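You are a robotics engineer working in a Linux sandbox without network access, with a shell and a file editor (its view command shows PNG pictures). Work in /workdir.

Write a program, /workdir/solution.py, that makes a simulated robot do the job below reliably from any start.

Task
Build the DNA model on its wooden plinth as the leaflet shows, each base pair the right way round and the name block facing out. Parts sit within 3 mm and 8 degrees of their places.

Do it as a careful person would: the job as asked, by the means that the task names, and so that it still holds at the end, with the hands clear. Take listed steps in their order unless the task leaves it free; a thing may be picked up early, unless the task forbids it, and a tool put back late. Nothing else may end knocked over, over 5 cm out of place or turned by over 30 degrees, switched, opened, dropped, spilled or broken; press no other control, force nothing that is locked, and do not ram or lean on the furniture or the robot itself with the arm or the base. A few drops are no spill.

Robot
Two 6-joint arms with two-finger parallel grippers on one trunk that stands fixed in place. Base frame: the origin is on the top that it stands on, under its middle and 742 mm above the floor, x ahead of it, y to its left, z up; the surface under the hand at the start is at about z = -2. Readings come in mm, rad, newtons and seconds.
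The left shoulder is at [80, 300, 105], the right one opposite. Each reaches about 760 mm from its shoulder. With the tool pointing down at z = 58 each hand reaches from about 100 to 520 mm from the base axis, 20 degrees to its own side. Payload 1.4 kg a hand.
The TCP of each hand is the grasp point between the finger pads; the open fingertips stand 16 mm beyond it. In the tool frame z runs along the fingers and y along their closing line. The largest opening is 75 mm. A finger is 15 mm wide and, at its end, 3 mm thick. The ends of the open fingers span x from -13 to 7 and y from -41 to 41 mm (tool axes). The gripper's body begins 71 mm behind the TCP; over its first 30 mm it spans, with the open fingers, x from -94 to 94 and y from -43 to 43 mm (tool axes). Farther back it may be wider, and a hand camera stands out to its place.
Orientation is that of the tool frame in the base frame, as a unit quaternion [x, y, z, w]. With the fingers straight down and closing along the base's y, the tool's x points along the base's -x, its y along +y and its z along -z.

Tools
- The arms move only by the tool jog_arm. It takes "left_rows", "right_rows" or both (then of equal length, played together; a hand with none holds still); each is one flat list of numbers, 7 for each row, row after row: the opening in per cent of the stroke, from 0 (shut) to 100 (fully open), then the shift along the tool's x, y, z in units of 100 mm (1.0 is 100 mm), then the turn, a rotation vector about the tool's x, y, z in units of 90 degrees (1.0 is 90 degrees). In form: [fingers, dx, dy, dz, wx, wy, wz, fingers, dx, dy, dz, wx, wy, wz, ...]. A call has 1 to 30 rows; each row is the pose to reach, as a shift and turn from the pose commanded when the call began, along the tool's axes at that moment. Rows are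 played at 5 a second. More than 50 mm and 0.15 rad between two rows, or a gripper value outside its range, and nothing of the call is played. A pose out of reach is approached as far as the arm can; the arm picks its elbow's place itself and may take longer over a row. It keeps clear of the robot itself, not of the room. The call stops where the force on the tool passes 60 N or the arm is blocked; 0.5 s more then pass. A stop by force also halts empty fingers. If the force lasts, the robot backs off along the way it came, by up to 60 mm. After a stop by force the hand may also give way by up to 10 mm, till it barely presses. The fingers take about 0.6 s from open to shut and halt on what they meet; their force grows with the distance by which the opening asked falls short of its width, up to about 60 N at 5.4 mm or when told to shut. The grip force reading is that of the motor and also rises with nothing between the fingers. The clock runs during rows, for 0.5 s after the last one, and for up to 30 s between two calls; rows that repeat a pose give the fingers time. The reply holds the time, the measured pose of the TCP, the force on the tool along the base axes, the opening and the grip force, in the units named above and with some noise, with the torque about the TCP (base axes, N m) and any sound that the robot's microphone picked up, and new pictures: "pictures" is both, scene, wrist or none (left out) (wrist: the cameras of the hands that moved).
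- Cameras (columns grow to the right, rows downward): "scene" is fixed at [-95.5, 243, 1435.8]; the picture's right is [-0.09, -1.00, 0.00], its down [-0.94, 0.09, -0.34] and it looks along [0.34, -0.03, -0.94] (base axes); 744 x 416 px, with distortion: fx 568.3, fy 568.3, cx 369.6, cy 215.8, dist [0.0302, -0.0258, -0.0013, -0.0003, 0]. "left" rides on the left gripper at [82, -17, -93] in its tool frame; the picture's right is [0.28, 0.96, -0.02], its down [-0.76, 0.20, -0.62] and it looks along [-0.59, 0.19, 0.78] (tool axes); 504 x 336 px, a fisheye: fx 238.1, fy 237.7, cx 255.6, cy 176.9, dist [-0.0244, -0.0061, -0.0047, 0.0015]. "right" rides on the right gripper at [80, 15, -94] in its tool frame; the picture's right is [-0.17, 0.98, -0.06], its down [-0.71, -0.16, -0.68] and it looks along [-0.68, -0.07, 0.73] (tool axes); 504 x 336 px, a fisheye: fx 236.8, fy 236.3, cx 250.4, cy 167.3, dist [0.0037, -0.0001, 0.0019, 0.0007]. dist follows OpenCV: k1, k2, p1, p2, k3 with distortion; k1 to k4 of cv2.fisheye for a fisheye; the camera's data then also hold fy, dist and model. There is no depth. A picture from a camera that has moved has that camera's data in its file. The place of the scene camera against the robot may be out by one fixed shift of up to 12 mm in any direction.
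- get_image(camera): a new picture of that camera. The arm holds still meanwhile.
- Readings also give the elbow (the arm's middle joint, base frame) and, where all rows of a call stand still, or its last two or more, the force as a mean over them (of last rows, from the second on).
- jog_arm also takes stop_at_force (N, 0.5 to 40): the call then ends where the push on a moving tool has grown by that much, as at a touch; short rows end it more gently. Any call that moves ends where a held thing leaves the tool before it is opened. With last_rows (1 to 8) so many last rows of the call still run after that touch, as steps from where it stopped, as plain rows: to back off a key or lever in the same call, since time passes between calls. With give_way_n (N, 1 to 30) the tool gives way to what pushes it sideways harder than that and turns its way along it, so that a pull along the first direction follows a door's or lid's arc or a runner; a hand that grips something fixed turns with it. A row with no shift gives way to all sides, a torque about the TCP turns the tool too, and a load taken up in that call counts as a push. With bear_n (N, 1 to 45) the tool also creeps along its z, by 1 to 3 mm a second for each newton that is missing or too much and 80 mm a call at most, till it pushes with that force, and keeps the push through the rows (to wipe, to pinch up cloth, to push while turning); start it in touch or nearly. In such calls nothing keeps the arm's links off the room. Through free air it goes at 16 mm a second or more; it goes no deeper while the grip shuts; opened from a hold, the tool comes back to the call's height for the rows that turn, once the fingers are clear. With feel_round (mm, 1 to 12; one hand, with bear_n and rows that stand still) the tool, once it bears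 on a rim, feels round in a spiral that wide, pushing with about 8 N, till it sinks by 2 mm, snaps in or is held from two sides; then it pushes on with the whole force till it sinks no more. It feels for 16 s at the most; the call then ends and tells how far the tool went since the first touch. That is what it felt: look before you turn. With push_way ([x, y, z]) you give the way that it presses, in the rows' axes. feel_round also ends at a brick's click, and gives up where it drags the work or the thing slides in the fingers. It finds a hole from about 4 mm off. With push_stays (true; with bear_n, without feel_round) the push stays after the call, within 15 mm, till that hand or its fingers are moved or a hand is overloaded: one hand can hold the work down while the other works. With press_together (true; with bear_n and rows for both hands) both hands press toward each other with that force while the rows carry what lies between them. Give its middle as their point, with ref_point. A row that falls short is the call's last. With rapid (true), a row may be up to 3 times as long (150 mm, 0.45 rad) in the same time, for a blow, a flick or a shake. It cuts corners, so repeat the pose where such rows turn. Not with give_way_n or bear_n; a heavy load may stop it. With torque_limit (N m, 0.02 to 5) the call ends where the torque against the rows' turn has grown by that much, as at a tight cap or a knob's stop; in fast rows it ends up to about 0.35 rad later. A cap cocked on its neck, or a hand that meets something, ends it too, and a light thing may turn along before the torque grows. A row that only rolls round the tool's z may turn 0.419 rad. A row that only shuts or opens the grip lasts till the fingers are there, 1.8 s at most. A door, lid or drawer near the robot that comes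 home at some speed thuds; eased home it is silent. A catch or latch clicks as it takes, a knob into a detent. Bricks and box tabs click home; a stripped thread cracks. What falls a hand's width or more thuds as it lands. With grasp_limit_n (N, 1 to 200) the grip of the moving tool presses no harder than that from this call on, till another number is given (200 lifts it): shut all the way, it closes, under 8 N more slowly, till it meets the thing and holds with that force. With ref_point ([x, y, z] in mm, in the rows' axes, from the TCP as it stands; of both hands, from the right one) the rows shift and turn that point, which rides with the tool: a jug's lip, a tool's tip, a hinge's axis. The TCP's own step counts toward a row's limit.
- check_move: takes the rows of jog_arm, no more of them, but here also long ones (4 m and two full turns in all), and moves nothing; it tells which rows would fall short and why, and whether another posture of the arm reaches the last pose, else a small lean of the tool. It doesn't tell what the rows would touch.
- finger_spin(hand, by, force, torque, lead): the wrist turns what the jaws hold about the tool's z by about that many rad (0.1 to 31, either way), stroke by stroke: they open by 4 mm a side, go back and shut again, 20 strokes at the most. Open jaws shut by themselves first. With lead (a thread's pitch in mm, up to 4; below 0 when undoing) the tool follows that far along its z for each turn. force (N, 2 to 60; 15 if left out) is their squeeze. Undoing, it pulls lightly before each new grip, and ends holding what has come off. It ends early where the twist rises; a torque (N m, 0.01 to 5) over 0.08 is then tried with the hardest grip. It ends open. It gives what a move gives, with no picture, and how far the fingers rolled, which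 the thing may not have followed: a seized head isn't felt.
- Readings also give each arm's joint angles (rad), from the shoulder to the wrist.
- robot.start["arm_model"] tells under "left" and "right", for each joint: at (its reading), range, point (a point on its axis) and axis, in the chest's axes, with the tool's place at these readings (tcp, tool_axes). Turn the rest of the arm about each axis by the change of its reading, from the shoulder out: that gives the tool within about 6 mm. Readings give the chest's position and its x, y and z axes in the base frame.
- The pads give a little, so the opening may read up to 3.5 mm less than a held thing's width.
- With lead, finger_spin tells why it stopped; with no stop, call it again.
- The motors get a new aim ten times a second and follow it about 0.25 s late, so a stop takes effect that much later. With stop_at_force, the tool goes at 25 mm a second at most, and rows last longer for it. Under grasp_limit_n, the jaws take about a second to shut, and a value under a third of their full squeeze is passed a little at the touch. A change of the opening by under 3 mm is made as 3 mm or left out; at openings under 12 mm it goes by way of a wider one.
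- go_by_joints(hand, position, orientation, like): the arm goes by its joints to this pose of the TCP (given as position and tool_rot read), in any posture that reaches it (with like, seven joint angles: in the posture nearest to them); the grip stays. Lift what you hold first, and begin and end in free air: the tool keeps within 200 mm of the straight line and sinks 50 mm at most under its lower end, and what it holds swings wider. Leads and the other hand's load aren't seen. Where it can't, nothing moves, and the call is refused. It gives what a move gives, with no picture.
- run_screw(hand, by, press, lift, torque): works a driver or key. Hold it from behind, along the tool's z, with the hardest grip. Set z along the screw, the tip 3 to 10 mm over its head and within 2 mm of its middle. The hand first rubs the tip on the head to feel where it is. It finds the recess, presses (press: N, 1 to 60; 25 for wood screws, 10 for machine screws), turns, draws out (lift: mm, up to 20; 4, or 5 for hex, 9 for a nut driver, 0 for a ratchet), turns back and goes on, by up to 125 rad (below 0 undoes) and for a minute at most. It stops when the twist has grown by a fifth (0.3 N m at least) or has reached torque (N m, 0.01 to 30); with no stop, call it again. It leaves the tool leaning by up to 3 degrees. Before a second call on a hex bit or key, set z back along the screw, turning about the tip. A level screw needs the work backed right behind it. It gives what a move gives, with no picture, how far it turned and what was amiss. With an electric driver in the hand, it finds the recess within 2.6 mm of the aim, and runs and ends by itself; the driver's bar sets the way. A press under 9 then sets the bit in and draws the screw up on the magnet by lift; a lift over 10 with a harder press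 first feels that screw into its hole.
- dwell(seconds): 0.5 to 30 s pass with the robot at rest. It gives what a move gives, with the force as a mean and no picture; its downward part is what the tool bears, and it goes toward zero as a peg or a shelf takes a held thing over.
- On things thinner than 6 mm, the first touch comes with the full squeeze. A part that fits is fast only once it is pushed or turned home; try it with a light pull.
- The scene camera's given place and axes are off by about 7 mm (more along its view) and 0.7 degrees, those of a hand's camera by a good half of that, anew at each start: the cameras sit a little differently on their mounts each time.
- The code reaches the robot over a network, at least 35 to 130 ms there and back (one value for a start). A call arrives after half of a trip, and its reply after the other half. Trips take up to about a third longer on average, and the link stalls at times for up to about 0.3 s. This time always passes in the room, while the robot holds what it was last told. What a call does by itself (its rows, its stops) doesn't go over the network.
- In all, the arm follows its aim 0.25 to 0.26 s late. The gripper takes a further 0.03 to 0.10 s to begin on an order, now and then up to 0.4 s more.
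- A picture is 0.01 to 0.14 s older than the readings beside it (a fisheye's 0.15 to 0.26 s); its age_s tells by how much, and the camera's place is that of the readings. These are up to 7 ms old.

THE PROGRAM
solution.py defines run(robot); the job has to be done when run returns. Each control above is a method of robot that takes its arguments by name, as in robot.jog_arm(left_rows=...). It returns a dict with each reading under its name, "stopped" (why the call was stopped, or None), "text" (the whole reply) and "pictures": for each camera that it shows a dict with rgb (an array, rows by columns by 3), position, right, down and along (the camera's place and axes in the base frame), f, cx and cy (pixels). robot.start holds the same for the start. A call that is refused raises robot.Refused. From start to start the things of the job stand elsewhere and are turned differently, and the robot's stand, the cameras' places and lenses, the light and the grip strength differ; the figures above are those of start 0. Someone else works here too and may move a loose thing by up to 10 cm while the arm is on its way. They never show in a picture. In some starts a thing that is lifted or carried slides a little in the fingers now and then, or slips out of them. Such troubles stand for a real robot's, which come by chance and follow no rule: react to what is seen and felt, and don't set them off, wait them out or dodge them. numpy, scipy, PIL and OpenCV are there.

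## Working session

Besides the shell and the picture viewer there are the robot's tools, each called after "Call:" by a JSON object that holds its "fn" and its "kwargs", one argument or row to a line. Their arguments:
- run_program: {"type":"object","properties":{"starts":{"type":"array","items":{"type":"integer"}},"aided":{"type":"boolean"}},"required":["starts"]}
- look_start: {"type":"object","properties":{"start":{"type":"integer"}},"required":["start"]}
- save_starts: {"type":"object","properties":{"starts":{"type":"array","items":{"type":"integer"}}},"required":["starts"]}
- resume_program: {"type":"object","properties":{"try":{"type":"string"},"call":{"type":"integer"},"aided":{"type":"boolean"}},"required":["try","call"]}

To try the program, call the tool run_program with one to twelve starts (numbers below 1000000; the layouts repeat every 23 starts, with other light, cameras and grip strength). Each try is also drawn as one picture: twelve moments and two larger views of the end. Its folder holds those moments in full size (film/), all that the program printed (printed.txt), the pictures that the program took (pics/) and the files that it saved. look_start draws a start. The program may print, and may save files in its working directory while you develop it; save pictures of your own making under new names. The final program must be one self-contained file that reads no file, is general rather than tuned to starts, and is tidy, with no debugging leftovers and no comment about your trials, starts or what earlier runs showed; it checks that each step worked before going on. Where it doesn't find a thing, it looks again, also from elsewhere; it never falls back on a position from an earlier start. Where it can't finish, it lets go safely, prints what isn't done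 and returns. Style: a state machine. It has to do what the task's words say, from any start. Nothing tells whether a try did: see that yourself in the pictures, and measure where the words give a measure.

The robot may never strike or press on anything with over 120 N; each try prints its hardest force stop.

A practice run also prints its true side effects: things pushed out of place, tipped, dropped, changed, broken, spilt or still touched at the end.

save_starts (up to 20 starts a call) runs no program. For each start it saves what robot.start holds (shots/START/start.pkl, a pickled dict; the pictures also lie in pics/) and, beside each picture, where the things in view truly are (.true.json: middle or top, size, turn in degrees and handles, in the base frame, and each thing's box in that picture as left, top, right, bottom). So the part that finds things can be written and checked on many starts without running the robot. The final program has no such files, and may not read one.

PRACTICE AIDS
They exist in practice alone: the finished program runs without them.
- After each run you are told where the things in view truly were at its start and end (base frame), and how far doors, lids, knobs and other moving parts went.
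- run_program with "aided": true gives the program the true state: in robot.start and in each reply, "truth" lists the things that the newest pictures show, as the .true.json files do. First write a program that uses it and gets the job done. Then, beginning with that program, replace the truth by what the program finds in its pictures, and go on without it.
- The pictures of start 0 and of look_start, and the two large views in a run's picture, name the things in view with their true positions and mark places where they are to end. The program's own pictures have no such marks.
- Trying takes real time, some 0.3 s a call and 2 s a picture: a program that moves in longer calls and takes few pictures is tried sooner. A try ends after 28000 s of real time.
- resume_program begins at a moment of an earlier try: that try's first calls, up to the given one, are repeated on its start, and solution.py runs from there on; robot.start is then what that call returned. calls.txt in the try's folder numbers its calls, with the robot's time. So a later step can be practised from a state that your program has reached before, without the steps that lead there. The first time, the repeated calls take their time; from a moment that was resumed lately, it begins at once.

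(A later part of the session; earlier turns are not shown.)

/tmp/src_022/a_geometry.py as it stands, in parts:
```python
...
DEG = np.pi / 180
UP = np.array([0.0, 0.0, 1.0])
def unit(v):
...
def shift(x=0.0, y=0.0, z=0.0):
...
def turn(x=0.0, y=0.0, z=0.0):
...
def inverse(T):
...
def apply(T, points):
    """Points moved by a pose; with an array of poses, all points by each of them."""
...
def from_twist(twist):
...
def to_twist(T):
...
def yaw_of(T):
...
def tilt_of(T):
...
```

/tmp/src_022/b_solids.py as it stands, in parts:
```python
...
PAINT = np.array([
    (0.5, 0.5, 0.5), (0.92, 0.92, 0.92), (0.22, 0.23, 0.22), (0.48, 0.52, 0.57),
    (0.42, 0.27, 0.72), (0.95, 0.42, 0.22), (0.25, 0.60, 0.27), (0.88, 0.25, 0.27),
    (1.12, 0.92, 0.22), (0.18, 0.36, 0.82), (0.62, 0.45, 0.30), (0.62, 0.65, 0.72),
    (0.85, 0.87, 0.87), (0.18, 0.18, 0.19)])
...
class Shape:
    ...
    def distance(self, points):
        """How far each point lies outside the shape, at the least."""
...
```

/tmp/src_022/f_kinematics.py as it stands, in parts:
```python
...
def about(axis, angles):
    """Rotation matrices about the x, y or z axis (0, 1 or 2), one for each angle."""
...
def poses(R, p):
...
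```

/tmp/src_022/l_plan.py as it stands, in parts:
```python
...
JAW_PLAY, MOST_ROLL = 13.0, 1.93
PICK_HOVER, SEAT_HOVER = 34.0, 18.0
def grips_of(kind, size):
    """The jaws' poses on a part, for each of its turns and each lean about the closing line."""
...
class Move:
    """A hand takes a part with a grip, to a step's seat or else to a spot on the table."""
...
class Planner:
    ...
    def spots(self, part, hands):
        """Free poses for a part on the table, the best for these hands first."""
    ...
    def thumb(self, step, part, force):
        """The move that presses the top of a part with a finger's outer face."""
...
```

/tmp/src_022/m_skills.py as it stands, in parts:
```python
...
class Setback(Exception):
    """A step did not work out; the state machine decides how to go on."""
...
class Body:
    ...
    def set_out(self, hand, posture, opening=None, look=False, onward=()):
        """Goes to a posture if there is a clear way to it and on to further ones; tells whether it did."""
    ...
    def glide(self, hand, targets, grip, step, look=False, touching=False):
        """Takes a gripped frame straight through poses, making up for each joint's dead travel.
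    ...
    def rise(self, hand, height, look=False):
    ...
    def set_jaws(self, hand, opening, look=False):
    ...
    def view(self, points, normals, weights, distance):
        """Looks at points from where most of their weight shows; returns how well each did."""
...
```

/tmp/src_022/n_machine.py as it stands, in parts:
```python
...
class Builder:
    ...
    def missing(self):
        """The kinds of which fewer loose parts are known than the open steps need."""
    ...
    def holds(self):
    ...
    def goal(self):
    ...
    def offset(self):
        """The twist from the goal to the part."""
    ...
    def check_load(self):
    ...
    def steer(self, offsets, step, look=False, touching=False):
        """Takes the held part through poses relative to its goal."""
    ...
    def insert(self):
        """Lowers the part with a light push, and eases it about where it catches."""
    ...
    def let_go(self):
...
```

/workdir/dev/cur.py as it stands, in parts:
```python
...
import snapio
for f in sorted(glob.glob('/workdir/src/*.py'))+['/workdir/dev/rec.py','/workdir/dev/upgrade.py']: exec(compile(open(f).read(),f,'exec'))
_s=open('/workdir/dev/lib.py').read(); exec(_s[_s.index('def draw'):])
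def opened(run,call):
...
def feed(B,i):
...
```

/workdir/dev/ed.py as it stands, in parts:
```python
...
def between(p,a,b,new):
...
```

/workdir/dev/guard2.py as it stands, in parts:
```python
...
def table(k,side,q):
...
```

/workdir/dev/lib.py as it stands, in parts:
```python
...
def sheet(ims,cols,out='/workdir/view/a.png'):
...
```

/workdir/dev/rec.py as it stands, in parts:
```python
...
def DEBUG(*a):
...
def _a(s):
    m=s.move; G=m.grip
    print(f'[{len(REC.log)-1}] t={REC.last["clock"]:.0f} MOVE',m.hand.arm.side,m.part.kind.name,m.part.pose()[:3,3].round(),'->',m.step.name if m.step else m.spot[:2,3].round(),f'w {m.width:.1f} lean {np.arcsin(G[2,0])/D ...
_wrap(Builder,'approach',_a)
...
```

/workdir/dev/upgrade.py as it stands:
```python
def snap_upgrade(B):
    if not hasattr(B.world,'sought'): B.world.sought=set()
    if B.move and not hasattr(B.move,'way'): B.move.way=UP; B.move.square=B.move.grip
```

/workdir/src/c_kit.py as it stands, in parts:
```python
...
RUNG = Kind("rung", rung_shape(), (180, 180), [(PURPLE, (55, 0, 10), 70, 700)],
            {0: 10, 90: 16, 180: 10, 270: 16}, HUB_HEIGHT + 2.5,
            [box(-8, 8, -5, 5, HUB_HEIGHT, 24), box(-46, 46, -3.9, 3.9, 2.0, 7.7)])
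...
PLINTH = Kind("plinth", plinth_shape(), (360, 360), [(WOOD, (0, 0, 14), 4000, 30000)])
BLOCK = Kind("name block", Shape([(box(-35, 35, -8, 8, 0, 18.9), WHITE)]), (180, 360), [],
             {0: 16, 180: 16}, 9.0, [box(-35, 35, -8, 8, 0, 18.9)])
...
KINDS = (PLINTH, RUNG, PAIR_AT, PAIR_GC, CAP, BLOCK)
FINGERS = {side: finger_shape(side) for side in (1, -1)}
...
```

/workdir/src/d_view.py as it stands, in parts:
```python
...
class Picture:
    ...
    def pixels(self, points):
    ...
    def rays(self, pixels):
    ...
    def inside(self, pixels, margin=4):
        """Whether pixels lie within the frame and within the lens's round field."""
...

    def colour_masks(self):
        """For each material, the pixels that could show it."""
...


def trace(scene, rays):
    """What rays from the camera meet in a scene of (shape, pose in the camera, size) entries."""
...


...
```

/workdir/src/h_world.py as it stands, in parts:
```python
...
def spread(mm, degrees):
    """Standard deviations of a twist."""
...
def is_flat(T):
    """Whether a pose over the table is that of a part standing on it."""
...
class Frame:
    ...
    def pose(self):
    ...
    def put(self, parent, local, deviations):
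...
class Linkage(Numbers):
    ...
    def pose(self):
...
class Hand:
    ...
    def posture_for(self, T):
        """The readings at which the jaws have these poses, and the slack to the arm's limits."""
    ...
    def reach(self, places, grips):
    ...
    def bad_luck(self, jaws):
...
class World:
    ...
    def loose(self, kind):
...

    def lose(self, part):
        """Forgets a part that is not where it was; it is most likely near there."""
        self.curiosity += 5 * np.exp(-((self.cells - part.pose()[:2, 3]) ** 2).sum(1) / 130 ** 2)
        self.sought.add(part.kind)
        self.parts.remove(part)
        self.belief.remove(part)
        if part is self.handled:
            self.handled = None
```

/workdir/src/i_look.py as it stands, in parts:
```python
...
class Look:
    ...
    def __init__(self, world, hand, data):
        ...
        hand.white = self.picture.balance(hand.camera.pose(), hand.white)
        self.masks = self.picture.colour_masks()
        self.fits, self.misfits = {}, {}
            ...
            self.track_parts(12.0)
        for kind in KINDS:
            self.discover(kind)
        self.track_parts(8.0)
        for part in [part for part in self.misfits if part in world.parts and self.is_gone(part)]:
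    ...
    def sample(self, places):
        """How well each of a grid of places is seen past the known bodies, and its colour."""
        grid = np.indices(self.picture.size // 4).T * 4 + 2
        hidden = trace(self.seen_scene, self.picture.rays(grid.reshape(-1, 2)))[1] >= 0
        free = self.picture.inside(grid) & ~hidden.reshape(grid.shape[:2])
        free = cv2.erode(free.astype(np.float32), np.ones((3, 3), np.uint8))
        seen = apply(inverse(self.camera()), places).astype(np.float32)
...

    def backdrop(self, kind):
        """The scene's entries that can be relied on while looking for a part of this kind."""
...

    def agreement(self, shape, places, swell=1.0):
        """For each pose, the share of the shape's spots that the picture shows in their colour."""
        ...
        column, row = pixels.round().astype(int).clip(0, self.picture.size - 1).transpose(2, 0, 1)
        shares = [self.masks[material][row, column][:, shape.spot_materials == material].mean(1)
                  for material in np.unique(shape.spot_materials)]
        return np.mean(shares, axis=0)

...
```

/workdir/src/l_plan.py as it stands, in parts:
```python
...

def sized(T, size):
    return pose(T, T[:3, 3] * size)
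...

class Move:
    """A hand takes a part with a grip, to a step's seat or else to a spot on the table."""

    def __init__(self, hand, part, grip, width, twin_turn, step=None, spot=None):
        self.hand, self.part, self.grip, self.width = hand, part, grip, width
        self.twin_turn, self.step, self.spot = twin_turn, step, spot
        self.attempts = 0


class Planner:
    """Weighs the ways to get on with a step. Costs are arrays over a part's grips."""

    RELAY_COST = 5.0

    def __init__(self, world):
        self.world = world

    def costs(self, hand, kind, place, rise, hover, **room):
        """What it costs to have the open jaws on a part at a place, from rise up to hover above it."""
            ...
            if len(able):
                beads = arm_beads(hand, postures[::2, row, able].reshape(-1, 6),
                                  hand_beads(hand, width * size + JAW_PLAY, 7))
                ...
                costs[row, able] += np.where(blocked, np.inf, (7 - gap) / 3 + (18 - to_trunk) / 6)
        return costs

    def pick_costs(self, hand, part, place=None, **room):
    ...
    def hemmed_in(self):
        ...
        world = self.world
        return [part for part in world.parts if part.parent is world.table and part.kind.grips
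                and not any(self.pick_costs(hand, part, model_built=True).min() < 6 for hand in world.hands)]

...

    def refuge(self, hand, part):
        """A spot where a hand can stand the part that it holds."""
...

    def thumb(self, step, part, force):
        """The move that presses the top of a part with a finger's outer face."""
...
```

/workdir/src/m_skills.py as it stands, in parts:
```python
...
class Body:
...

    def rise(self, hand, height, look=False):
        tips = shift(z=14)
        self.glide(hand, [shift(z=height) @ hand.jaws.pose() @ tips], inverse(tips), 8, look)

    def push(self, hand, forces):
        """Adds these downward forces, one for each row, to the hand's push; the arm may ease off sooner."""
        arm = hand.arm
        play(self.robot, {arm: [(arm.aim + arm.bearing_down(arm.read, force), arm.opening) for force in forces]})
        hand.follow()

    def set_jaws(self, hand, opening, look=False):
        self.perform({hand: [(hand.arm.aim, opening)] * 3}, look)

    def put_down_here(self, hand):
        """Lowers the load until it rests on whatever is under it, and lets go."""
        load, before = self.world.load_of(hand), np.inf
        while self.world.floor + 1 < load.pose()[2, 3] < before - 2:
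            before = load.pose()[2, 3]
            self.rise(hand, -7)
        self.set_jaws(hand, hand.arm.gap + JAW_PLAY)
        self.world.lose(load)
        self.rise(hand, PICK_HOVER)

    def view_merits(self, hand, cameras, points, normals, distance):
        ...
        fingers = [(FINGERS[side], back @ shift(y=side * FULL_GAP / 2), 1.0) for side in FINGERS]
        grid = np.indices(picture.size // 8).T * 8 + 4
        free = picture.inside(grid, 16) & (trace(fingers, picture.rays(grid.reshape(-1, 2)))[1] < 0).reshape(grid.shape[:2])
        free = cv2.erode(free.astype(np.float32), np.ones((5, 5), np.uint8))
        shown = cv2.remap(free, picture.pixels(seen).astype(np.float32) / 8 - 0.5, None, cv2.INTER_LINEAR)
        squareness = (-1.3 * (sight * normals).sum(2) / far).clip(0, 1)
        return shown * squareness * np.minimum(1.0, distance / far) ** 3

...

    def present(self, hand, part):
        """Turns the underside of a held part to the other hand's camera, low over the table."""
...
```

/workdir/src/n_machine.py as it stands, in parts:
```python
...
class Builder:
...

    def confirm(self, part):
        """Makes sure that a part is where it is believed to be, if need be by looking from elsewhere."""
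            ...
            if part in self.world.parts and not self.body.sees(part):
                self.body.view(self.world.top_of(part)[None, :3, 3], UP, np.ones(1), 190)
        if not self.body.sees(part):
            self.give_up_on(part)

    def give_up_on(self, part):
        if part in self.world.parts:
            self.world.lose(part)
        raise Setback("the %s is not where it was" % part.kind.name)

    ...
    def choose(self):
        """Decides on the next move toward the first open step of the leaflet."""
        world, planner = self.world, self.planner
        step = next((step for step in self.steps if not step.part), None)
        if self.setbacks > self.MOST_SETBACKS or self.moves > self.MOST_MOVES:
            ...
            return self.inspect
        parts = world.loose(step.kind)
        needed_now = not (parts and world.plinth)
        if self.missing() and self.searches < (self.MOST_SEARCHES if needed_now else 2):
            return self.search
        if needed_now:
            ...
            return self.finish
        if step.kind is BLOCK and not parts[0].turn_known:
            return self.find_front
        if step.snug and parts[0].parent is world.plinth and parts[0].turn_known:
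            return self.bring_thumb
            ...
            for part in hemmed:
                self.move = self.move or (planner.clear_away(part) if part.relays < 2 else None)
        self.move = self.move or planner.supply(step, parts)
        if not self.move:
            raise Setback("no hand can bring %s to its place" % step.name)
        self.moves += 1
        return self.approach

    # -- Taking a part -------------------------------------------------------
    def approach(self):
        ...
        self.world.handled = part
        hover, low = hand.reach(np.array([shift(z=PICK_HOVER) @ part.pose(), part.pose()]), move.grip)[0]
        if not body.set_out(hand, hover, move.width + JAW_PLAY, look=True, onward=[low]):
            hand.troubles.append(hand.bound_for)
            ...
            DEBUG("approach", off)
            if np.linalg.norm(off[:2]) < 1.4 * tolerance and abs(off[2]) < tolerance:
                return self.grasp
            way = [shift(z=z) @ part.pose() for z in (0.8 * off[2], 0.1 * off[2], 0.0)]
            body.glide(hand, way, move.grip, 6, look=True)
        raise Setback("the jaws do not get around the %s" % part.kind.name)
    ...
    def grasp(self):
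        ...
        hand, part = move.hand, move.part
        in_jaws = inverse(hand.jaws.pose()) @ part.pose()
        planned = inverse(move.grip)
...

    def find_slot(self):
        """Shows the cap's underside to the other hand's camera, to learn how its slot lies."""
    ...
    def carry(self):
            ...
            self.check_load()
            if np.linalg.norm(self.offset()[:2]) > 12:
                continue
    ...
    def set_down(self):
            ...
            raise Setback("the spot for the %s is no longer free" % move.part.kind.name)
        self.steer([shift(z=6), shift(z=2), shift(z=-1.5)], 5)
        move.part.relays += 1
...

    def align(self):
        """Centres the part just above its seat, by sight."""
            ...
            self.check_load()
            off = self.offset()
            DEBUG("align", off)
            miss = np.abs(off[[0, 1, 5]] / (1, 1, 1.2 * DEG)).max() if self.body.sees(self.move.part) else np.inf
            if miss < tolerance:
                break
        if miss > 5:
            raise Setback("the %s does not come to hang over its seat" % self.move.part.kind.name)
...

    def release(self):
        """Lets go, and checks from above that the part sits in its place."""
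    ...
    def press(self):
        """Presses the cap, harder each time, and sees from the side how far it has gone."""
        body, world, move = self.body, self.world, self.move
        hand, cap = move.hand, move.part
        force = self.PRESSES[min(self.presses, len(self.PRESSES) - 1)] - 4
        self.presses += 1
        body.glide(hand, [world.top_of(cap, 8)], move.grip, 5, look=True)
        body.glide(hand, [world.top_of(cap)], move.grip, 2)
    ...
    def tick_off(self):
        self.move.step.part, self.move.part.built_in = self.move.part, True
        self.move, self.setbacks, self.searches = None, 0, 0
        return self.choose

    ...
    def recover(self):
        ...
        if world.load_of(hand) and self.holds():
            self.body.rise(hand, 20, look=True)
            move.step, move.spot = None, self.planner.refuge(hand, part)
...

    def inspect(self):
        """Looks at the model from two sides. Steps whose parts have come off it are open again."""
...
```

View /workdir/view/a.png

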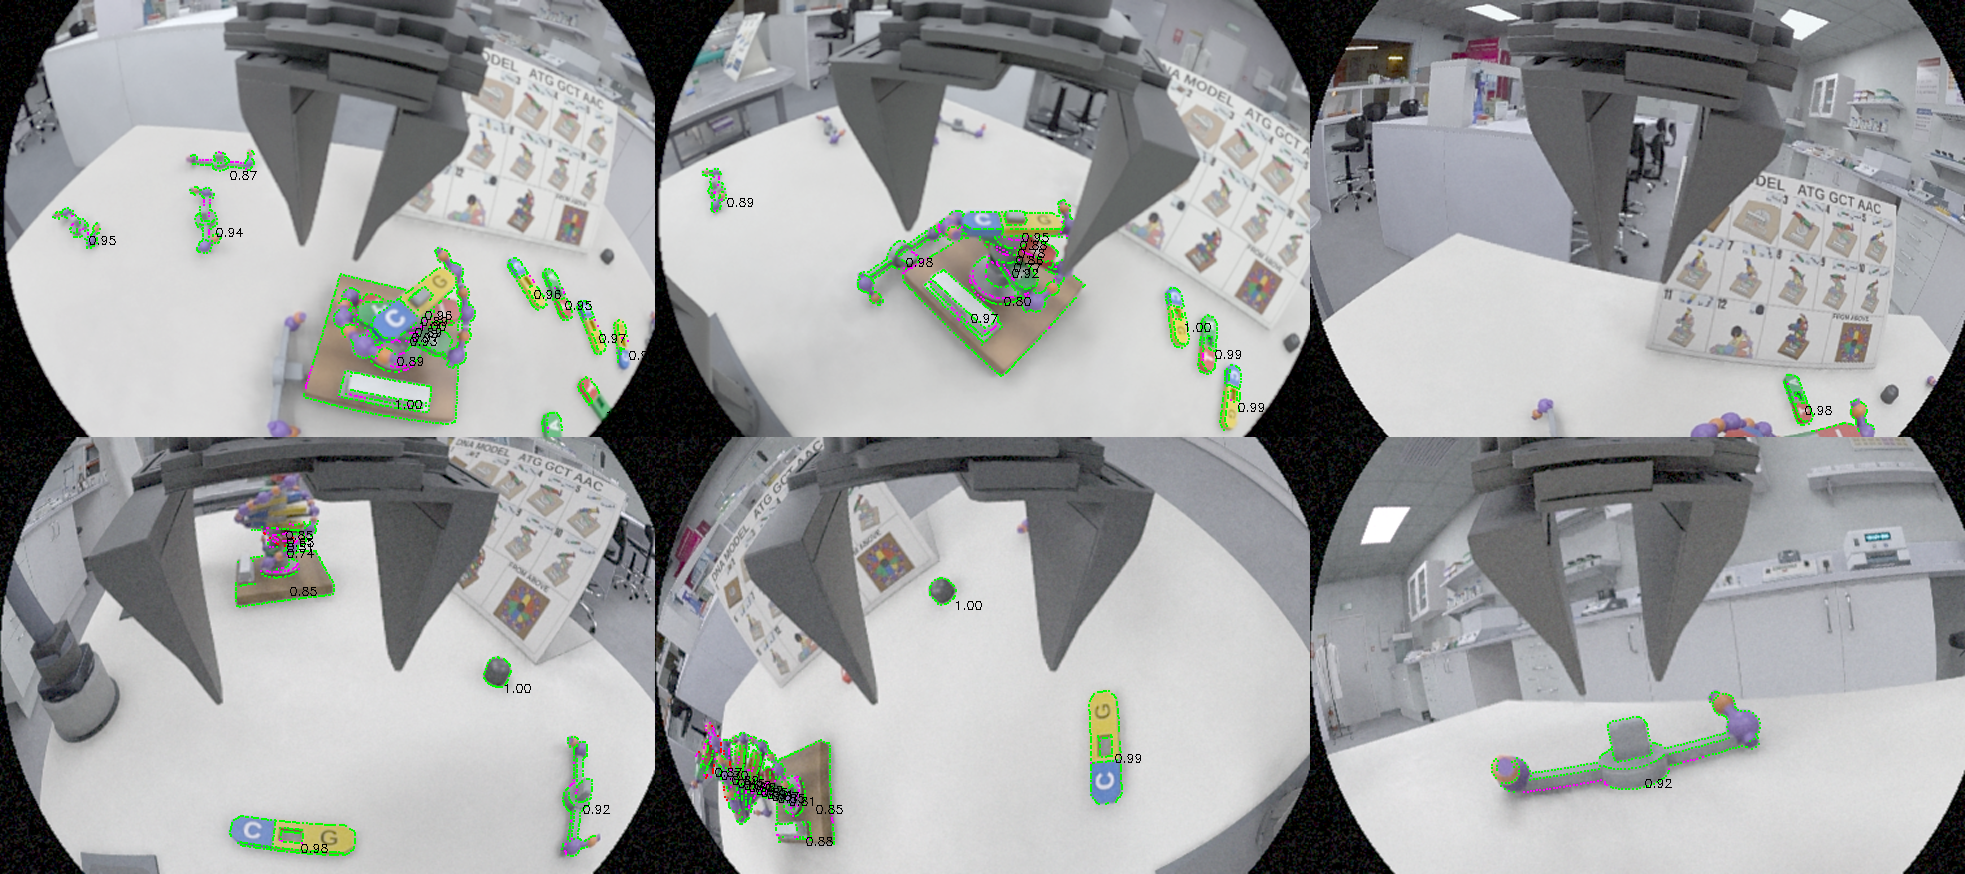

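```bash
cd /workdir && cat > /tmp/e.py <<'E'
import sys; sys.path.insert(0,'dev'); from ed import *
between('d_view','    def colour_masks(self):','def trace(','''    def materials(self, scene, step):
        """What a scene would show at every step-th pixel."""
        grid = np.indices(self.size // step).T * step + (step - 1) / 2
        shown = trace(scene, self.rays(grid.reshape(-1, 2)))[3].reshape(grid.shape[:2])
        return np.where(self.inside(grid), shown, UNKNOWN)


def colour_masks(rgb):
    """For each material, the pixels that could show it."""
    hue, saturation, value = cv2.split(cv2.cvtColor(cv2.GaussianBlur(rgb, (0, 0), 0.7), cv2.COLOR_RGB2HSV))
    coloured = (saturation > 0.3) & (saturation * value > 0.09)
    hues = {RED: (335, 372), ORANGE: (0, 34), YELLOW: (32, 72), GREEN: (85, 170), BLUE: (200, 243),
            PURPLE: (240, 300)}
    masks = {material: coloured & ((hue - low) % 360 < high - low) for material, (low, high) in hues.items()}
    masks[WOOD] = (saturation > 0.18) & (saturation * value > 0.07) & (np.abs(hue - 25) < 21)
    smooth = cv2.GaussianBlur(value, (0, 0), 1.0)
    around = cv2.morphologyEx(smooth, cv2.MORPH_CLOSE, np.ones((61, 61), np.uint8))
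    masks[STEEL] = ~coloured
    masks[GREY] = ~coloured & (value > 0.2 * around) & (value < 0.75 * around)
    masks[TABLE] = ~coloured & (smooth > 0.7 * around) & (smooth > 0.5)
    masks[BLACK] = ~coloured & (value < 0.42 * around) & (around > 0.55)
    return masks


''')
sub('i_look','self.masks = self.picture.colour_masks()','self.masks = colour_masks(self.picture.rgb)')
sub('i_look','''        grid = np.indices(self.picture.size // 4).T * 4 + 2
        hidden = trace(self.seen_scene, self.picture.rays(grid.reshape(-1, 2)))[1] >= 0
        free = self.picture.inside(grid) & ~hidden.reshape(grid.shape[:2])
''','''        free = self.picture.materials(self.seen_scene, 4) == TABLE
''')
sub('i_look','''        for kind in KINDS:
            self.discover(kind)
''','''        self.discover(PLINTH)
        if world.sought:
            self.discount_known_colours()
        for kind in KINDS[1:]:
            self.discover(kind)
''')
sub('i_look','''    def agreement(self''','''    def discount_known_colours(self):
        """Makes a colour count for little wherever a known body would show it."""
        painted = PAINT[self.picture.materials(self.backdrop(), 3)].astype(np.float32)
        for material, mask in colour_masks(cv2.resize(painted, tuple(self.picture.size))).items():
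            if material != TABLE:
                known = cv2.dilate(mask.astype(np.uint8), np.ones((5, 5), np.uint8))
                self.masks[material] = self.masks[material] * (1 - 0.7 * known)

    def agreement(self''')
sub('i_look','def backdrop(self, kind):','def backdrop(self, kind=None):')
sub('m_skills','''        grid = np.indices(picture.size // 8).T * 8 + 4
        free = picture.inside(grid, 16) & (trace(fingers, picture.rays(grid.reshape(-1, 2)))[1] < 0).reshape(grid.shape[:2])
        free = cv2.erode(free.astype(np.float32), np.ones((5, 5), np.uint8))
''','''        free = (picture.materials(fingers, 8) == TABLE).astype(np.float32)
        free = cv2.erode(free, np.ones((7, 7), np.uint8), borderValue=0)
''')
sub('m_skills','''        return shown * squareness *''','''        # The helix hides a point whose line of sight passes nearer to its axis than the point lies.
        to_peak = self.world.peak() - points
        share = (sight * to_peak)[..., :2].sum(2) / (sight[..., :2] ** 2).sum(2)
        passing = to_peak - share.clip(-1, 0)[..., None] * sight
        shown *= (passing[..., 2] < 0) | (np.linalg.norm(passing[..., :2], axis=2)
                                          > np.minimum(np.linalg.norm(to_peak[:, :2], axis=1) - 20, 75))
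        return shown * squareness *''')
sub('h_world','self.curiosity += 5 *','self.curiosity += 10 *')

# planner
sub('l_plan','''def sized(T, size):''','''def pinches(kind, size, chance, count=1500):
    """For each pair of faces on a part's handles, grips from all round, drawn at random.

    Yields the grips, which may be askew, the same as the pads will square them, the width between
    the pads, and the share of the worse pad's end that meets its face.
    """
    pad = np.mgrid[-5:6:2, 0:1, 1:16:2].reshape(3, -1).T
    for handle, axis in itertools.product(kind.handles, range(3)):
        low, high = handle.min(0) * size, handle.max(0) * size
        middle, half = (low + high) / 2, (high - low) / 2
        if half[axis] > 20:
            continue
        across = np.arange(3) != axis
        points = middle + chance.uniform(-1, 1, (count, 3)) * (half + 2) * across
        R = (np.roll(np.eye(3), axis - 1, axis=0) @ about(2, np.pi * chance.integers(2, size=count))
             @ about(1, chance.uniform(-np.pi, np.pi, count)))
        skew = Rotation.from_rotvec(chance.uniform(-1, 1, (count, 3)) ** 3 * (0.45, 0, 0.3)).as_matrix()
        grips, squared = (poses(turns, points) @ shift(z=-14) for turns in (R @ skew, R))
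        met = [(np.abs(apply(grips, pad + (0, side * half[axis], 0)) - middle) < half)[..., across].all(2).mean(1)
               for side in FINGERS]
        yield grips, squared, 2 * half[axis], np.min(met, axis=0)


def sized(T, size):''')
between('l_plan','class Move:','class Planner:','''class Move:
    """A hand takes a part with a grip, to a step's seat or else to a spot on the table.

    twin_turn: the turn after which the part looks the same and is to be put down.
    squared: the grip once the pads have shut.
    way: the direction that the hand comes from and leaves in.
    """

    def __init__(self, hand, part, grip, width, twin_turn=0.0, step=None, spot=None):
        self.hand, self.part, self.grip, self.width = hand, part, grip, width
        self.twin_turn, self.step, self.spot = twin_turn, step, spot
        self.squared, self.way, self.attempts = grip, UP, 0


''')
sub('l_plan','''        self.world = world

    def costs''','''        self.world, self.chance = world, np.random.default_rng(0)

    @staticmethod
    def crowding(room, postures, width):
        """What the lack of room costs, for a column of postures each, with the jaws open for that width."""
        def least(gaps):
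            return gaps.reshape(postures.shape[:2]).min(0)

        beads = arm_beads(room.hand, postures.reshape(-1, 6), hand_beads(room.hand, width + JAW_PLAY, 7))
        # The robot guards its trunk by itself, so a grip close to it is worth asking for.
        to_trunk = least(room.clearance(beads, 18, room.trunk))
        beads[..., 3] += 5 * (beads[..., 3] > 0)
        gap = least(room.clearance(beads, 7, room.things))
        blocked = (gap < 1.5) | (to_trunk < -12) | (least(room.headroom(beads)) < 1.0)
        return np.where(blocked, np.inf, (7 - gap) / 3 + (18 - to_trunk) / 6)

    def costs''')
between('l_plan','''                beads = arm_beads(hand, postures[::2, row, able]''','        return costs\n','''                costs[row, able] += self.crowding(room, postures[::2, row, able], width * size)
''')
sub('l_plan','''if part.parent is world.table and part.kind.grips
''','''if part.parent is world.table and part.kind.grips and not world.is_astray(part)
''')
between('l_plan','    def refuge(self','    def thumb(','''    def rescue(self, part):
        """The best move that gets a part out of any plight, to put it down in the open; or None."""
        world, T, options = self.world, part.pose(), [(np.inf, None)]
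        stations = np.array([0, 7, 16, PICK_HOVER])
        for grips, squared, width, met in pinches(part.kind, world.size, self.chance):
            jaws = T @ grips
            ways = unit(UP * self.chance.uniform(0, 2, (len(jaws), 1)) - jaws[:, :3, 2])
            places = poses(T[:3, :3], T[:3, 3] + np.multiply.outer(stations, ways))
            # Best is a firm, square grip near the middle, and from the side that has to end on top.
            costs = (0.6 / (met + 0.01) + 15 * ((grips - squared)[:, :3, :3] ** 2).sum((1, 2))
                     + np.abs(apply(grips, [14 * UP])[:, 0, 0]) / 25 + 4 * (np.arccos(-grips[:, 2, 2]) - 0.7).clip(0))
            shut = np.vstack([FINGERS[side].beads(4)[:, :3] + (0, side * (width / 2 + 1), 0) for side in FINGERS])
            for hand in world.hands:
                postures, slack = hand.posture_for(places @ grips)
                able = np.flatnonzero((met > 0.1) & (jaws[:, 2, 2] < -0.2) & (slack.min(0) > 0.06)
                                      & (np.abs(postures[..., 5]).max(0) < MOST_ROLL))
                able = [k for k in able if part.shape.distance(apply(squared[k], shut) / world.size).min() > 0.5]
                if not able:
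                    continue
                total = costs[able] + 2 * self.crowding(Room(world, hand, other_at_rest=True), postures[:, able], width)
                total += 0.2 * postures[0, able, 5] ** 2 + 5 * hand.bad_luck(jaws[able]) + 2 * jaws[able, 2, 2]
                for lifted in places[1:, able]:
                    beads = carried(lifted, part.shape.beads(8) * world.size)
                    total += 4 * (1 - Room(world, hand, part, other_at_rest=True).clearance(beads, 1))
                best = able[total.argmin()]
                move = Move(hand, part, grips[best], width)
                move.squared, move.way = squared[best], ways[best]
                options.append((total.min(), move))
                DEBUG("pinch", hand.arm.side, width, len(able), (total < 99).sum(), total.min(), met[best], np.arccos(-np.r_[grips[best, 2, 2], jaws[best, 2, 2]]) / DEG, to_twist(inverse(squared[best]) @ grips[best])[3:] / DEG) if VERBOSE else 0
        DEBUG("rescue cost", min(option[0] for option in options))
        return min(options, key=lambda option: option[0])[1]

    def least_tipped(self, hand, part):
        """The pose over the table in which a hand can let go of its load as nearly upright as may be."""
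        tips = np.mgrid[-3:3.01:0.06, -3:3.01:0.06, 0:1].reshape(3, -1).T
        turns = Rotation.from_rotvec(tips).as_matrix()
        gripper = carried(inverse(part.local), hand_beads(hand, hand.arm.gap + JAW_PLAY, 12))
        gripper[:, 3] += 6 * (gripper[:, 3] > 0)
        foot, lowest = ((turns[:, 2] @ beads[:, :3].T - beads[:, 3]).min(1)
                        for beads in (part.shape.beads(8) * self.world.size, gripper))
        fall = (foot - lowest).clip(0)
        best = (np.linalg.norm(tips, axis=1) + (fall / 8) ** 2).argmin()
        return pose(turns[best], UP * (fall - foot)[best])

    def refuge(self, hand, part):
        """A pose in the open where a hand can put down the part that it holds."""
        room, fingers = Room(self.world, hand), hand_beads(hand, hand.arm.gap + JAW_PLAY, 7)
        attitude = self.least_tipped(hand, part)
        for spot in self.spots(part, [hand])[:600]:
            postures, leans = hand.reach(np.array([spot, shift(z=PICK_HOVER) @ spot]) @ attitude, inverse(part.local))
            if (leans.max() < 3 * DEG and np.abs(postures[:, 5]).max() < MOST_ROLL
                    and room.clearance(arm_beads(hand, postures, fingers), 16).min() > 15):
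                DEBUG("refuge", spot[:2, 3], tilt_of(attitude) / DEG, attitude[2, 3])
                return spot @ attitude
        raise Setback("there is no free spot for the %s" % part.kind.name)

''')
# skills
sub('m_skills','''    def rise(self, hand, height, look=False):
        tips = shift(z=14)
        self.glide(hand, [shift(z=height) @''','''    def rise(self, hand, height, way=UP, look=False):
        tips = shift(z=14)
        self.glide(hand, [shift(*height * way) @''')
sub('m_skills','''    def present(self''','''    def view_anew(self, part):
        """Looks at a part from an open side other than the last."""
        middle = self.world.middle_of(part)
        normals = np.vstack([about(2, np.arange(0, 360, 30) * DEG) @ unit(np.array([1, 0, up])) for up in (0.5, 1.5)])
        others = [(each.shape, shift(*-middle) @ each.pose(), self.world.size)
                  for each in self.world.parts if each is not part]
        last = unit(self.looks[-1].camera()[:3, 3] - middle)
        weights = (trace(others, normals)[0] % np.inf < 15) * 0 + (trace(others, normals)[1] < 0) - 2 * (normals @ last).clip(0) ** 4
        self.view(np.tile(middle, (len(normals), 1)), normals, weights + 0.1, 200)

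    def present(self''')
sub('m_skills','(trace(others, normals)[0] % np.inf < 15) * 0 + ','')
# machine
sub('n_machine','''        parts = world.loose(step.kind)
        needed_now = not (parts and world.plinth)
        if self.missing() and self.searches < (self.MOST_SEARCHES if needed_now else 2):
''','''        parts, world.sought = world.loose(step.kind), set(self.missing())
        needed_now = not (parts and world.plinth)
        if world.sought and self.searches < (self.MOST_SEARCHES if needed_now else 3):
''')
between('n_machine','''        if step.kind is BLOCK and not parts[0].turn_known:''','''        if step.snug and parts''','''        for part in filter(world.is_astray, world.parts):
            world.handled = part
            if part.sightings < 2:
                return self.study
            self.move = planner.rescue(part)
            if self.move:
                return self.approach
        parts = [part for part in parts if not world.is_astray(part)]
        if not parts:
            raise Setback("no hand can get at the fallen %s" % step.kind.name)
        if step.kind is BLOCK and not parts[0].turn_known:
            return self.find_front
''')
sub('n_machine','''        if not self.move:
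            raise Setback("no hand can bring %s to its place" % step.name)
        self.moves += 1
''','''        for part in parts:
            self.move = self.move or planner.rescue(part)
        if not self.move:
            raise Setback("no hand can bring %s to its place" % step.name)
''')
sub('n_machine','''        world, planner = self.world, self.planner
        step = next''','''        world, planner, self.move = self.world, self.planner, None
        step = next''')
sub('n_machine','''    def confirm(self, part):''','''    def study(self):
        """A second look at a fallen part, as one alone leaves its distance in doubt."""
        part = self.world.handled
        self.body.view_anew(part)
        self.confirm(part)
        return self.choose

    def confirm(self, part):''')
sub('n_machine','''                self.body.view(self.world.top_of(part)[None, :3, 3], UP, np.ones(1), 190)
''','''                self.body.view_anew(part)
''')
between('n_machine','''        hover, low = hand.reach(''','''        if not body.set_out(hand, hover''','''        self.moves += 1
        hover, low = hand.reach(np.array([shift(*PICK_HOVER * move.way) @ part.pose(), part.pose()]), move.grip)[0]
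''')
between('n_machine','''            if np.linalg.norm(off[:2]) < 1.4 * tolerance''','''            body.glide(hand, way''','''            short = off @ move.way
            if np.linalg.norm(off - short * move.way) < 1.4 * tolerance and abs(short) < tolerance:
                return self.grasp
            way = [shift(*share * short * move.way) @ part.pose() for share in (0.8, 0.1, 0.0)]
''')
between('n_machine','''        in_jaws = inverse(hand.jaws.pose()) @ part.pose()''','''    def find_slot''','''        tips = shift(z=14)
        miss = to_twist(inverse(hand.jaws.pose() @ tips) @ part.pose() @ move.grip @ tips)
        self.body.set_jaws(hand, 0.0)
        if not self.holds():
            raise Setback("the jaws did not shut on the %s" % part.kind.name)
        # The pads centre the part and square it with themselves.
        in_jaws = tips @ from_twist(miss * (1, 0, 1, 0, 1, 0)) @ inverse(move.squared @ tips)
        part.put(hand.jaws, in_jaws @ turn(z=move.twin_turn), spread(0.7, 0.7))
        rescued = move.step is None and move.spot is None
        self.body.rise(hand, PICK_HOVER, move.way, look=rescued)
        if rescued:
            return self.seek_refuge
        return self.carry if part.turn_known else self.find_slot

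    def seek_refuge(self):
        """Picks a spot in the open for the held part, to start afresh with it from there."""
        move = self.move
        self.check_load()
        move.step, move.spot, move.way = None, self.planner.refuge(move.hand, move.part), UP
        return self.carry

''')
sub('n_machine','''            if np.linalg.norm(self.offset()[:2]) > 12:''','''            if np.linalg.norm((move.part.pose() - self.goal())[:2, 3]) > 12:''')
between('n_machine','''        self.steer([shift(z=6), shift(z=2), shift(z=-1.5)], 5)''','''    def align''','''        body.glide(hand, [shift(z=z) @ move.spot for z in (6, 2, -1.5)], inverse(part.local), 5)
        if is_flat(inverse(world.table.pose()) @ move.spot):
            part.relays += 1
            part.put(world.table, shift(*part.pose()[:2, 3]) @ turn(z=yaw_of(part.pose())),
                     spread((1, 1, 0.1), (0.1, 0.1, 1.5)))
            self.let_go()
        else:
            # It settles as it will, and has to be found anew.
            body.set_jaws(hand, move.width + JAW_PLAY)
            self.lose(part)
            body.rise(hand, 2 * PICK_HOVER, unit(0.2 * UP - hand.jaws.pose()[:3, 2]), look=True)
        return self.choose

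''')
sub('n_machine','''        move = self.move
        beads = carried(move.spot[None], move.part.shape.beads(8) * self.world.size)
        if Room(self.world, move.hand).clearance(beads, 5)[0] < 5:
            raise Setback("the spot for the %s is no longer free" % move.part.kind.name)
''','''        body, world, move = self.body, self.world, self.move
        hand, part = move.hand, move.part
        if Room(world, hand).clearance(carried(move.spot[None], part.shape.beads(8) * world.size), 5)[0] < 5:
            raise Setback("the spot for the %s is no longer free" % part.kind.name)
''')
sub('n_machine','''    def give_up_on(self, part):
        if part in self.world.parts:
            self.world.lose(part)
''','''    def lose(self, part):
        self.searches = 0
        if part in self.world.parts:
            self.world.lose(part)

    def give_up_on(self, part):
        self.lose(part)
''')
sub('n_machine','''        off = self.offset()
        DEBUG("released", off, part.local[:2, 3])
        if step.snug:
            return self.bring_thumb
        if np.abs(off[:3]).max() > 2.0 or np.linalg.norm(off[3:]) > 5 * DEG:
''','''        DEBUG("released", self.offset(), part.local[:2, 3])
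        if step.snug:
            return self.bring_thumb
        if not self.sits():
            self.body.view_anew(part)
            DEBUG("released", self.offset(), "second look")
        if not self.sits():
''')
sub('n_machine','''    def release(self):''','''    def sits(self):
        off = self.offset()
        return np.abs(off[:3]).max() < 2.0 and np.linalg.norm(off[3:]) < 5 * DEG

    def release(self):''')
between('n_machine','''            self.body.rise(hand, 20, look=True)''','''    def inspect''','''            self.body.rise(hand, 20, move.way, look=True)
            return self.seek_refuge
        if world.load_of(hand):
            if move.step and np.linalg.norm(self.offset()[:2]) < 4:
                # It slipped out right over its seat, and may have fallen into it.
                return self.release
            self.lose(part)
        self.move = None
        self.body.set_jaws(hand, move.width + JAW_PLAY)
        self.body.rise(hand, PICK_HOVER, move.way, look=True)
        return self.choose

''')
sub('n_machine','''        self.move, self.setbacks, self.searches = None, 0, 0
''','''        self.setbacks = self.searches = 0
''')
sub('/workdir/dev/rec.py',"m.step.name if m.step else m.spot[:2,3].round()","m.step.name if m.step else 'RESCUE tilt %.0f'%(tilt_of(m.part.pose())/DEG) if m.spot is None else m.spot[:2,3].round()")
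E
python /tmp/e.py; cat > /tmp/t1.py <<'E'
exec(open('dev/cur.py').read())
VERBOSE=True
B=opened('022_start46',113); B.world.sought={RUNG}
for i in range(113,116):
    t=time.time(); lk=feed(B,i); print(i,'%.1fs'%(time.time()-t))
for p in filter(B.world.is_astray,B.world.parts):
    t=time.time(); m=B.planner.rescue(p); print(time.time()-t)
    p.put(m.hand.jaws,inverse(m.squared),spread(1,1)); m.hand.arm.gap=m.width; B.planner.refuge(m.hand,p); print(time.time()-t)
B=opened('022_start49',10)
w=B.world; blk=w.loose(BLOCK)[0]; blk.local=shift(619.5,-550)@turn(z=108*DEG)
B.planner.rescue(blk)
print(find_block(w,B.body.looks[:12],[]))
E
python /tmp/t1.py
```

```text
113 0.0s
  [114] tumbled rung 0.58 0.22 154 [288. 297.  48.] 58.14 
  [114] tumbled rung 0.57 0.70 20 [189. 305.  51.] 97.22 
  [114] tumbled rung 0.55 0.18 106 [287. 300.  43.] 90.16 
  [114] tumbled rung 0.53 0.16 171 [289. 298.  66.] 81.90 
  [114] tumbled rung 0.56 0.34 145 [299. 309.  12.] 66.00 
  [114] tumbled rung 0.55 0.41 99 [297. 301.  14.] 83.77 
  [114] tumbled rung 0.46 0.32 107 [272. 297.  50.] 117.73 
  [114] tumbled rung 0.43 0.30 103 [285. 293.  34.] 109.32 
  [114] tumbled rung 0.64 0.71 83 [600. 480.  14.] 9.08 
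  [114] tumbled rung 0.60 0.62 79 [596. 476.  15.] 11.57 
  [114] tumbled rung 0.59 0.90 83 [618. 489.   2.] 1.66 
  [114] tumbled rung 0.53 0.46 98 [588. 475.  26.] 52.87 
114 2.0s
115 0.0sTraceback (most recent call last):
  File "/tmp/t1.py", line 11, in <module>
    B.planner.rescue(blk)
    ~~~~~~~~~~~~~~~~^^^^^
  File "/workdir/src/l_plan.py", line 169, in rescue
    for grips, squared, width, met in pinches(part.kind, world.size, self.chance):
                                                                     ^^^^^^^^^^^
AttributeError: 'Planner' object has no attribute 'chance'
```

```bash
cd /workdir && echo "    if not hasattr(B.planner,'chance'): B.planner.chance=np.random.default_rng(0)" >> dev/upgrade.py; cat > /tmp/t2.py <<'E'
exec(open('dev/cur.py').read())
VERBOSE=True
B=opened('022_start46',113); B.world.sought={RUNG}
feed(B,113); lk=feed(B,114); cam=lk.hand.camera.pose()
for i in range(115,118): feed(B,i)
p=next(filter(B.world.is_astray,B.world.parts))
px=lk.picture.pixels(apply(inverse(cam)@p.pose(),p.shape.spots*B.world.size)); c,r=px.round().astype(int).clip(0,lk.picture.size-1).T
for m in np.unique(p.shape.spot_materials): print(m,(p.shape.spot_materials==m).sum(),lk.masks[m][r,c][p.shape.spot_materials==m].mean())
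im=np.dstack([lk.masks[PURPLE],lk.masks[GREY],lk.masks[ORANGE]])*255
a=(lk.picture.rgb[:,:,::-1]*220).clip(0,255); a[r,c]=0
sheet([cv2.resize(x[:170,130:380].astype(np.uint8),None,fx=3,fy=3,interpolation=0)[::-1,::-1] for x in (im,a)],2)
t=time.time(); m=B.planner.rescue(p); print(time.time()-t)
p.put(m.hand.jaws,inverse(m.squared),spread(1,1)); m.hand.arm.gap=m.width; B.planner.refuge(m.hand,p); print(time.time()-t)
B=opened('022_start49',10)
w=B.world; blk=w.loose(BLOCK)[0]; blk.local=shift(619.5,-550)@turn(z=108*DEG)
B.planner.rescue(blk)
print(find_block(w,B.body.looks[:12],[]))
E
python /tmp/t2.py | grep -v tumbled
```

```text
  [117] ADD rung [302. 317.  12.] 87.62 
3 67 0.16417910447761194
4 44 0.6818181818181818
5 9 0.6666666666666666
  [117] pinch left 15.73 68 0 inf 0.17 [37.75 49.22] [-1.32 -0.   -0.18] 
  [117] pinch right 15.73 32 0 inf 0.15 [32.89 54.09] [ 0.8  -0.   -0.07] 
  [117] pinch left 9.83 9 0 inf 0.54 [48.03 76.41] [ 7.54 -0.    0.22] 
  [117] pinch right 9.83 24 0 inf 0.21 [29.54 66.61] [-22.42  -0.     3.09] 
  [117] pinch left 7.67 3 0 inf 0.40 [117.29  74.04] [-12.79   0.    -8.  ] 
  [117] pinch right 7.67 9 0 inf 0.42 [39.53 76.55] [ 7.67  0.   -1.49] 
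  [117] pinch left 5.60 30 16 5.26 0.50 [89.95  9.14] [-0.05 -0.   -0.39] 
  [117] rescue cost 5.26 
0.6019434928894043
  [117] refuge [320. 500.] 26.18 11.94 
1.3082458972930908
  [9] pinch right 15.41 68 0 inf 0.98 [64.13 64.13] [13.63  0.   12.24] 
  [9] pinch right 18.20 32 0 inf 0.17 [72.51 72.51] [17.5  -0.    4.15] 
  [9] rescue cost inf 
  [9] block guess [ 24. 194.] 0.00 
  [9] block guess [ 619.5 -548.5] 0.02 
  [9] block guess [ 156. -829.] 0.00 
None
```

View /workdir/view/a.png

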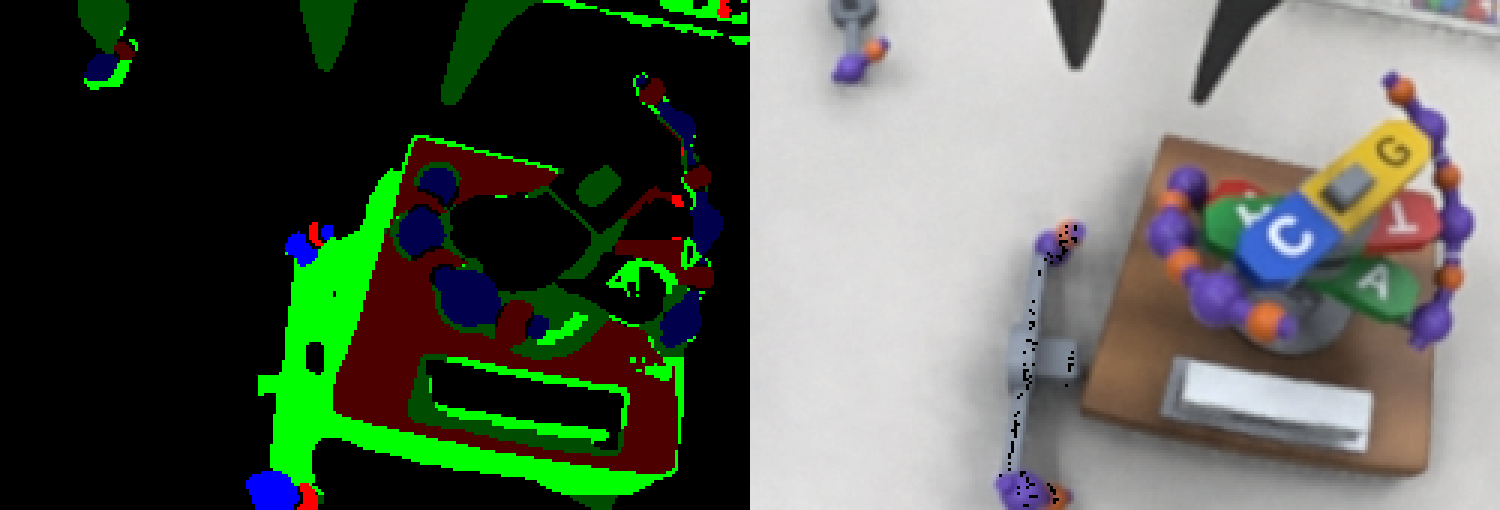

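```bash
cd /workdir && cat > /tmp/e.py <<'E'
import sys; sys.path.insert(0,'dev'); from ed import *
sub('d_view','''    masks[GREY] = ~coloured & (value > 0.2 * around) & (value < 0.75 * around)
''','''    bluish = (saturation > 0.06) & (np.abs(hue - 215) < 45)
    masks[GREY] = (~coloured & (value > 0.2 * around)) * (0.5 * (value < 0.8 * around) + 0.5 * bluish)
''')
sub('i_look','''        shares = [self.masks[material][row, column][:, shape.spot_materials == material].mean(1)
                  for material in np.unique(shape.spot_materials)]
''','''        framed = self.picture.inside(pixels, 0)
        shares = [np.where(framed, self.masks[material][row, column], 0.3)[:, shape.spot_materials == material].mean(1)
                  for material in np.unique(shape.spot_materials)]
''')
E
python /tmp/e.py; cat > /tmp/t1.py <<'E'
exec(open('dev/cur.py').read())
VERBOSE=True
B=opened('022_start46',113); B.world.sought={RUNG}
for i in range(113,116):
    t=time.time(); lk=feed(B,i); print(i,'%.1fs'%(time.time()-t))
B=opened('022_start49',10)
w=B.world; blk=w.loose(BLOCK)[0]; blk.local=shift(619.5,-550)@turn(z=108*DEG); h=w.hands[1]
room=Room(w,h,blk,other_at_rest=True)
p,l=h.reach(blk.pose(),grips_of(BLOCK,w.size)[1,:5])
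beads=arm_beads(h,p,hand_beads(h,29,7))
for t in room.things:
    g=room.clearance(beads,20,[t])
    if g.min()<20: print(t[1][:3,3],g)
print(room.headroom(beads), l/DEG)
print([t for e in L for t in (e[2].get('truth',[]) if isinstance(e[2],dict) else []) if 'block' in t['name'] or 'leaf' in t['name']][:2])
E
python /tmp/t1.py
```

```text
113 0.0s
  [114] tumbled rung 0.65 0.79 126 [301. 317.  14.] 86.35 
  [114] tumbled rung 0.61 0.77 123 [299. 316.  18.] 87.45 
  [114] tumbled rung 0.52 0.30 139 [303. 295.   2.] 8.51 
  [114] tumbled rung 0.50 0.71 17 [200. 325.  17.] 109.34 
  [114] ADD rung [301. 317.  14.] 86.35 
  [114] tumbled rung 0.64 0.90 83 [614. 487.   4.] 7.14 
  [114] tumbled rung 0.63 0.89 79 [618. 489.   1.] 5.68 
  [114] tumbled rung 0.54 0.46 102 [578. 469.  32.] 48.59 
  [114] tumbled rung 0.51 0.48 97 [569. 462.  37.] 57.85 
114 1.7s
115 0.0s
[ 539.76 -262.48   -7.58] [-30.9  -24.91 -18.72 -12.03  -5.4 ]
[7.06 8.53 7.71 6.41 5.79] [ 0.   0.5  3.5  8.  10. ]
[{'name': 'name block', 'centre': [619.0, -547.0, 1.0], 'size': [68.0, 15.0, 19.0], 'yaw': 108.0, 'tilt': 0, 'foot_top_z': [-9.0, 11.0]}, {'name': 'name block', 'centre': [619.0, -547.0, 1.0], 'size': [68.0, 15.0, 19.0], 'yaw': 108.0, 'tilt': 0, 'foot_top_z': [-9.0, 11.0]}]
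```

```bash
cd /workdir && cat > /tmp/t1.py <<'E'
exec(open('dev/cur.py').read())
B=opened('022_start49',10)
w=B.world; blk=w.loose(BLOCK)[0]; blk.local=shift(619.5,-550)@turn(z=108*DEG); h=w.hands[1]
p,l=h.reach(blk.pose(),grips_of(BLOCK,w.size)[1,:8])
beads=arm_beads(h,p,hand_beads(h,29,7)); T,s,_=w.leaflet
for b,ll in zip(beads,l):
    loc=apply(inverse(T),b[:,:3]); d=BOARD.distance(loc/s)*s-b[:,3]; k=np.argsort(d)[:2]; print(round(ll/DEG),k,d[k],loc[k].round().tolist(),b[k,3])
R=[l for l in B.body.looks if l.hand.arm.side=='right']; ims=[]
for lk in (R[1],R[2],R[-1]):
    im=(np.sqrt(lk.picture.rgb[:,:,::-1].clip(0,9))*220).clip(0,255).astype(np.uint8); im=cv2.resize(im,None,fx=2,fy=2)
    for P,S,c in ((T,BOARD.edge_points[::4]*s,(0,0,255)),(blk.pose(),BLOCK.shape.edge_points[::3]*w.size,(255,0,0))):
      for u in lk.picture.pixels(apply(inverse(lk.camera())@P,S)): cv2.circle(im,tuple((u*2).astype(int)),1,c,-1)
    ims.append(im[::-1,::-1][:, (400 if lk is R[1] else 0):][:,:608].copy())
sheet(ims,3)
E
python /tmp/t1.py
```

```text
0 [40 39] [-22.22  -8.64] [[15.0, -152.0, 32.0], [16.0, -155.0, 38.0]] [25. 14.]
0 [40 39] [-16.23  -2.78] [[15.0, -154.0, 44.0], [15.0, -157.0, 50.0]] [25. 14.]
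4 [40 39] [-10.04   3.47] [[13.0, -155.0, 53.0], [13.0, -159.0, 58.0]] [25. 14.]
8 [40 39] [-3.35 10.31] [[9.0, -156.0, 59.0], [9.0, -160.0, 64.0]] [25. 14.]
10 [40 39] [ 3.28 16.86] [[6.0, -159.0, 67.0], [6.0, -163.0, 72.0]] [25. 14.]
14 [40 19] [10.33 21.13] [[1.0, -160.0, 73.0], [15.0, -262.0, 106.0]] [25. 19.]
16 [40 19] [17.03 26.27] [[-3.0, -164.0, 80.0], [12.0, -267.0, 108.0]] [25. 19.]
20 [40 19] [24.11 29.12] [[-8.0, -166.0, 84.0], [7.0, -270.0, 108.0]] [25. 19.]
```

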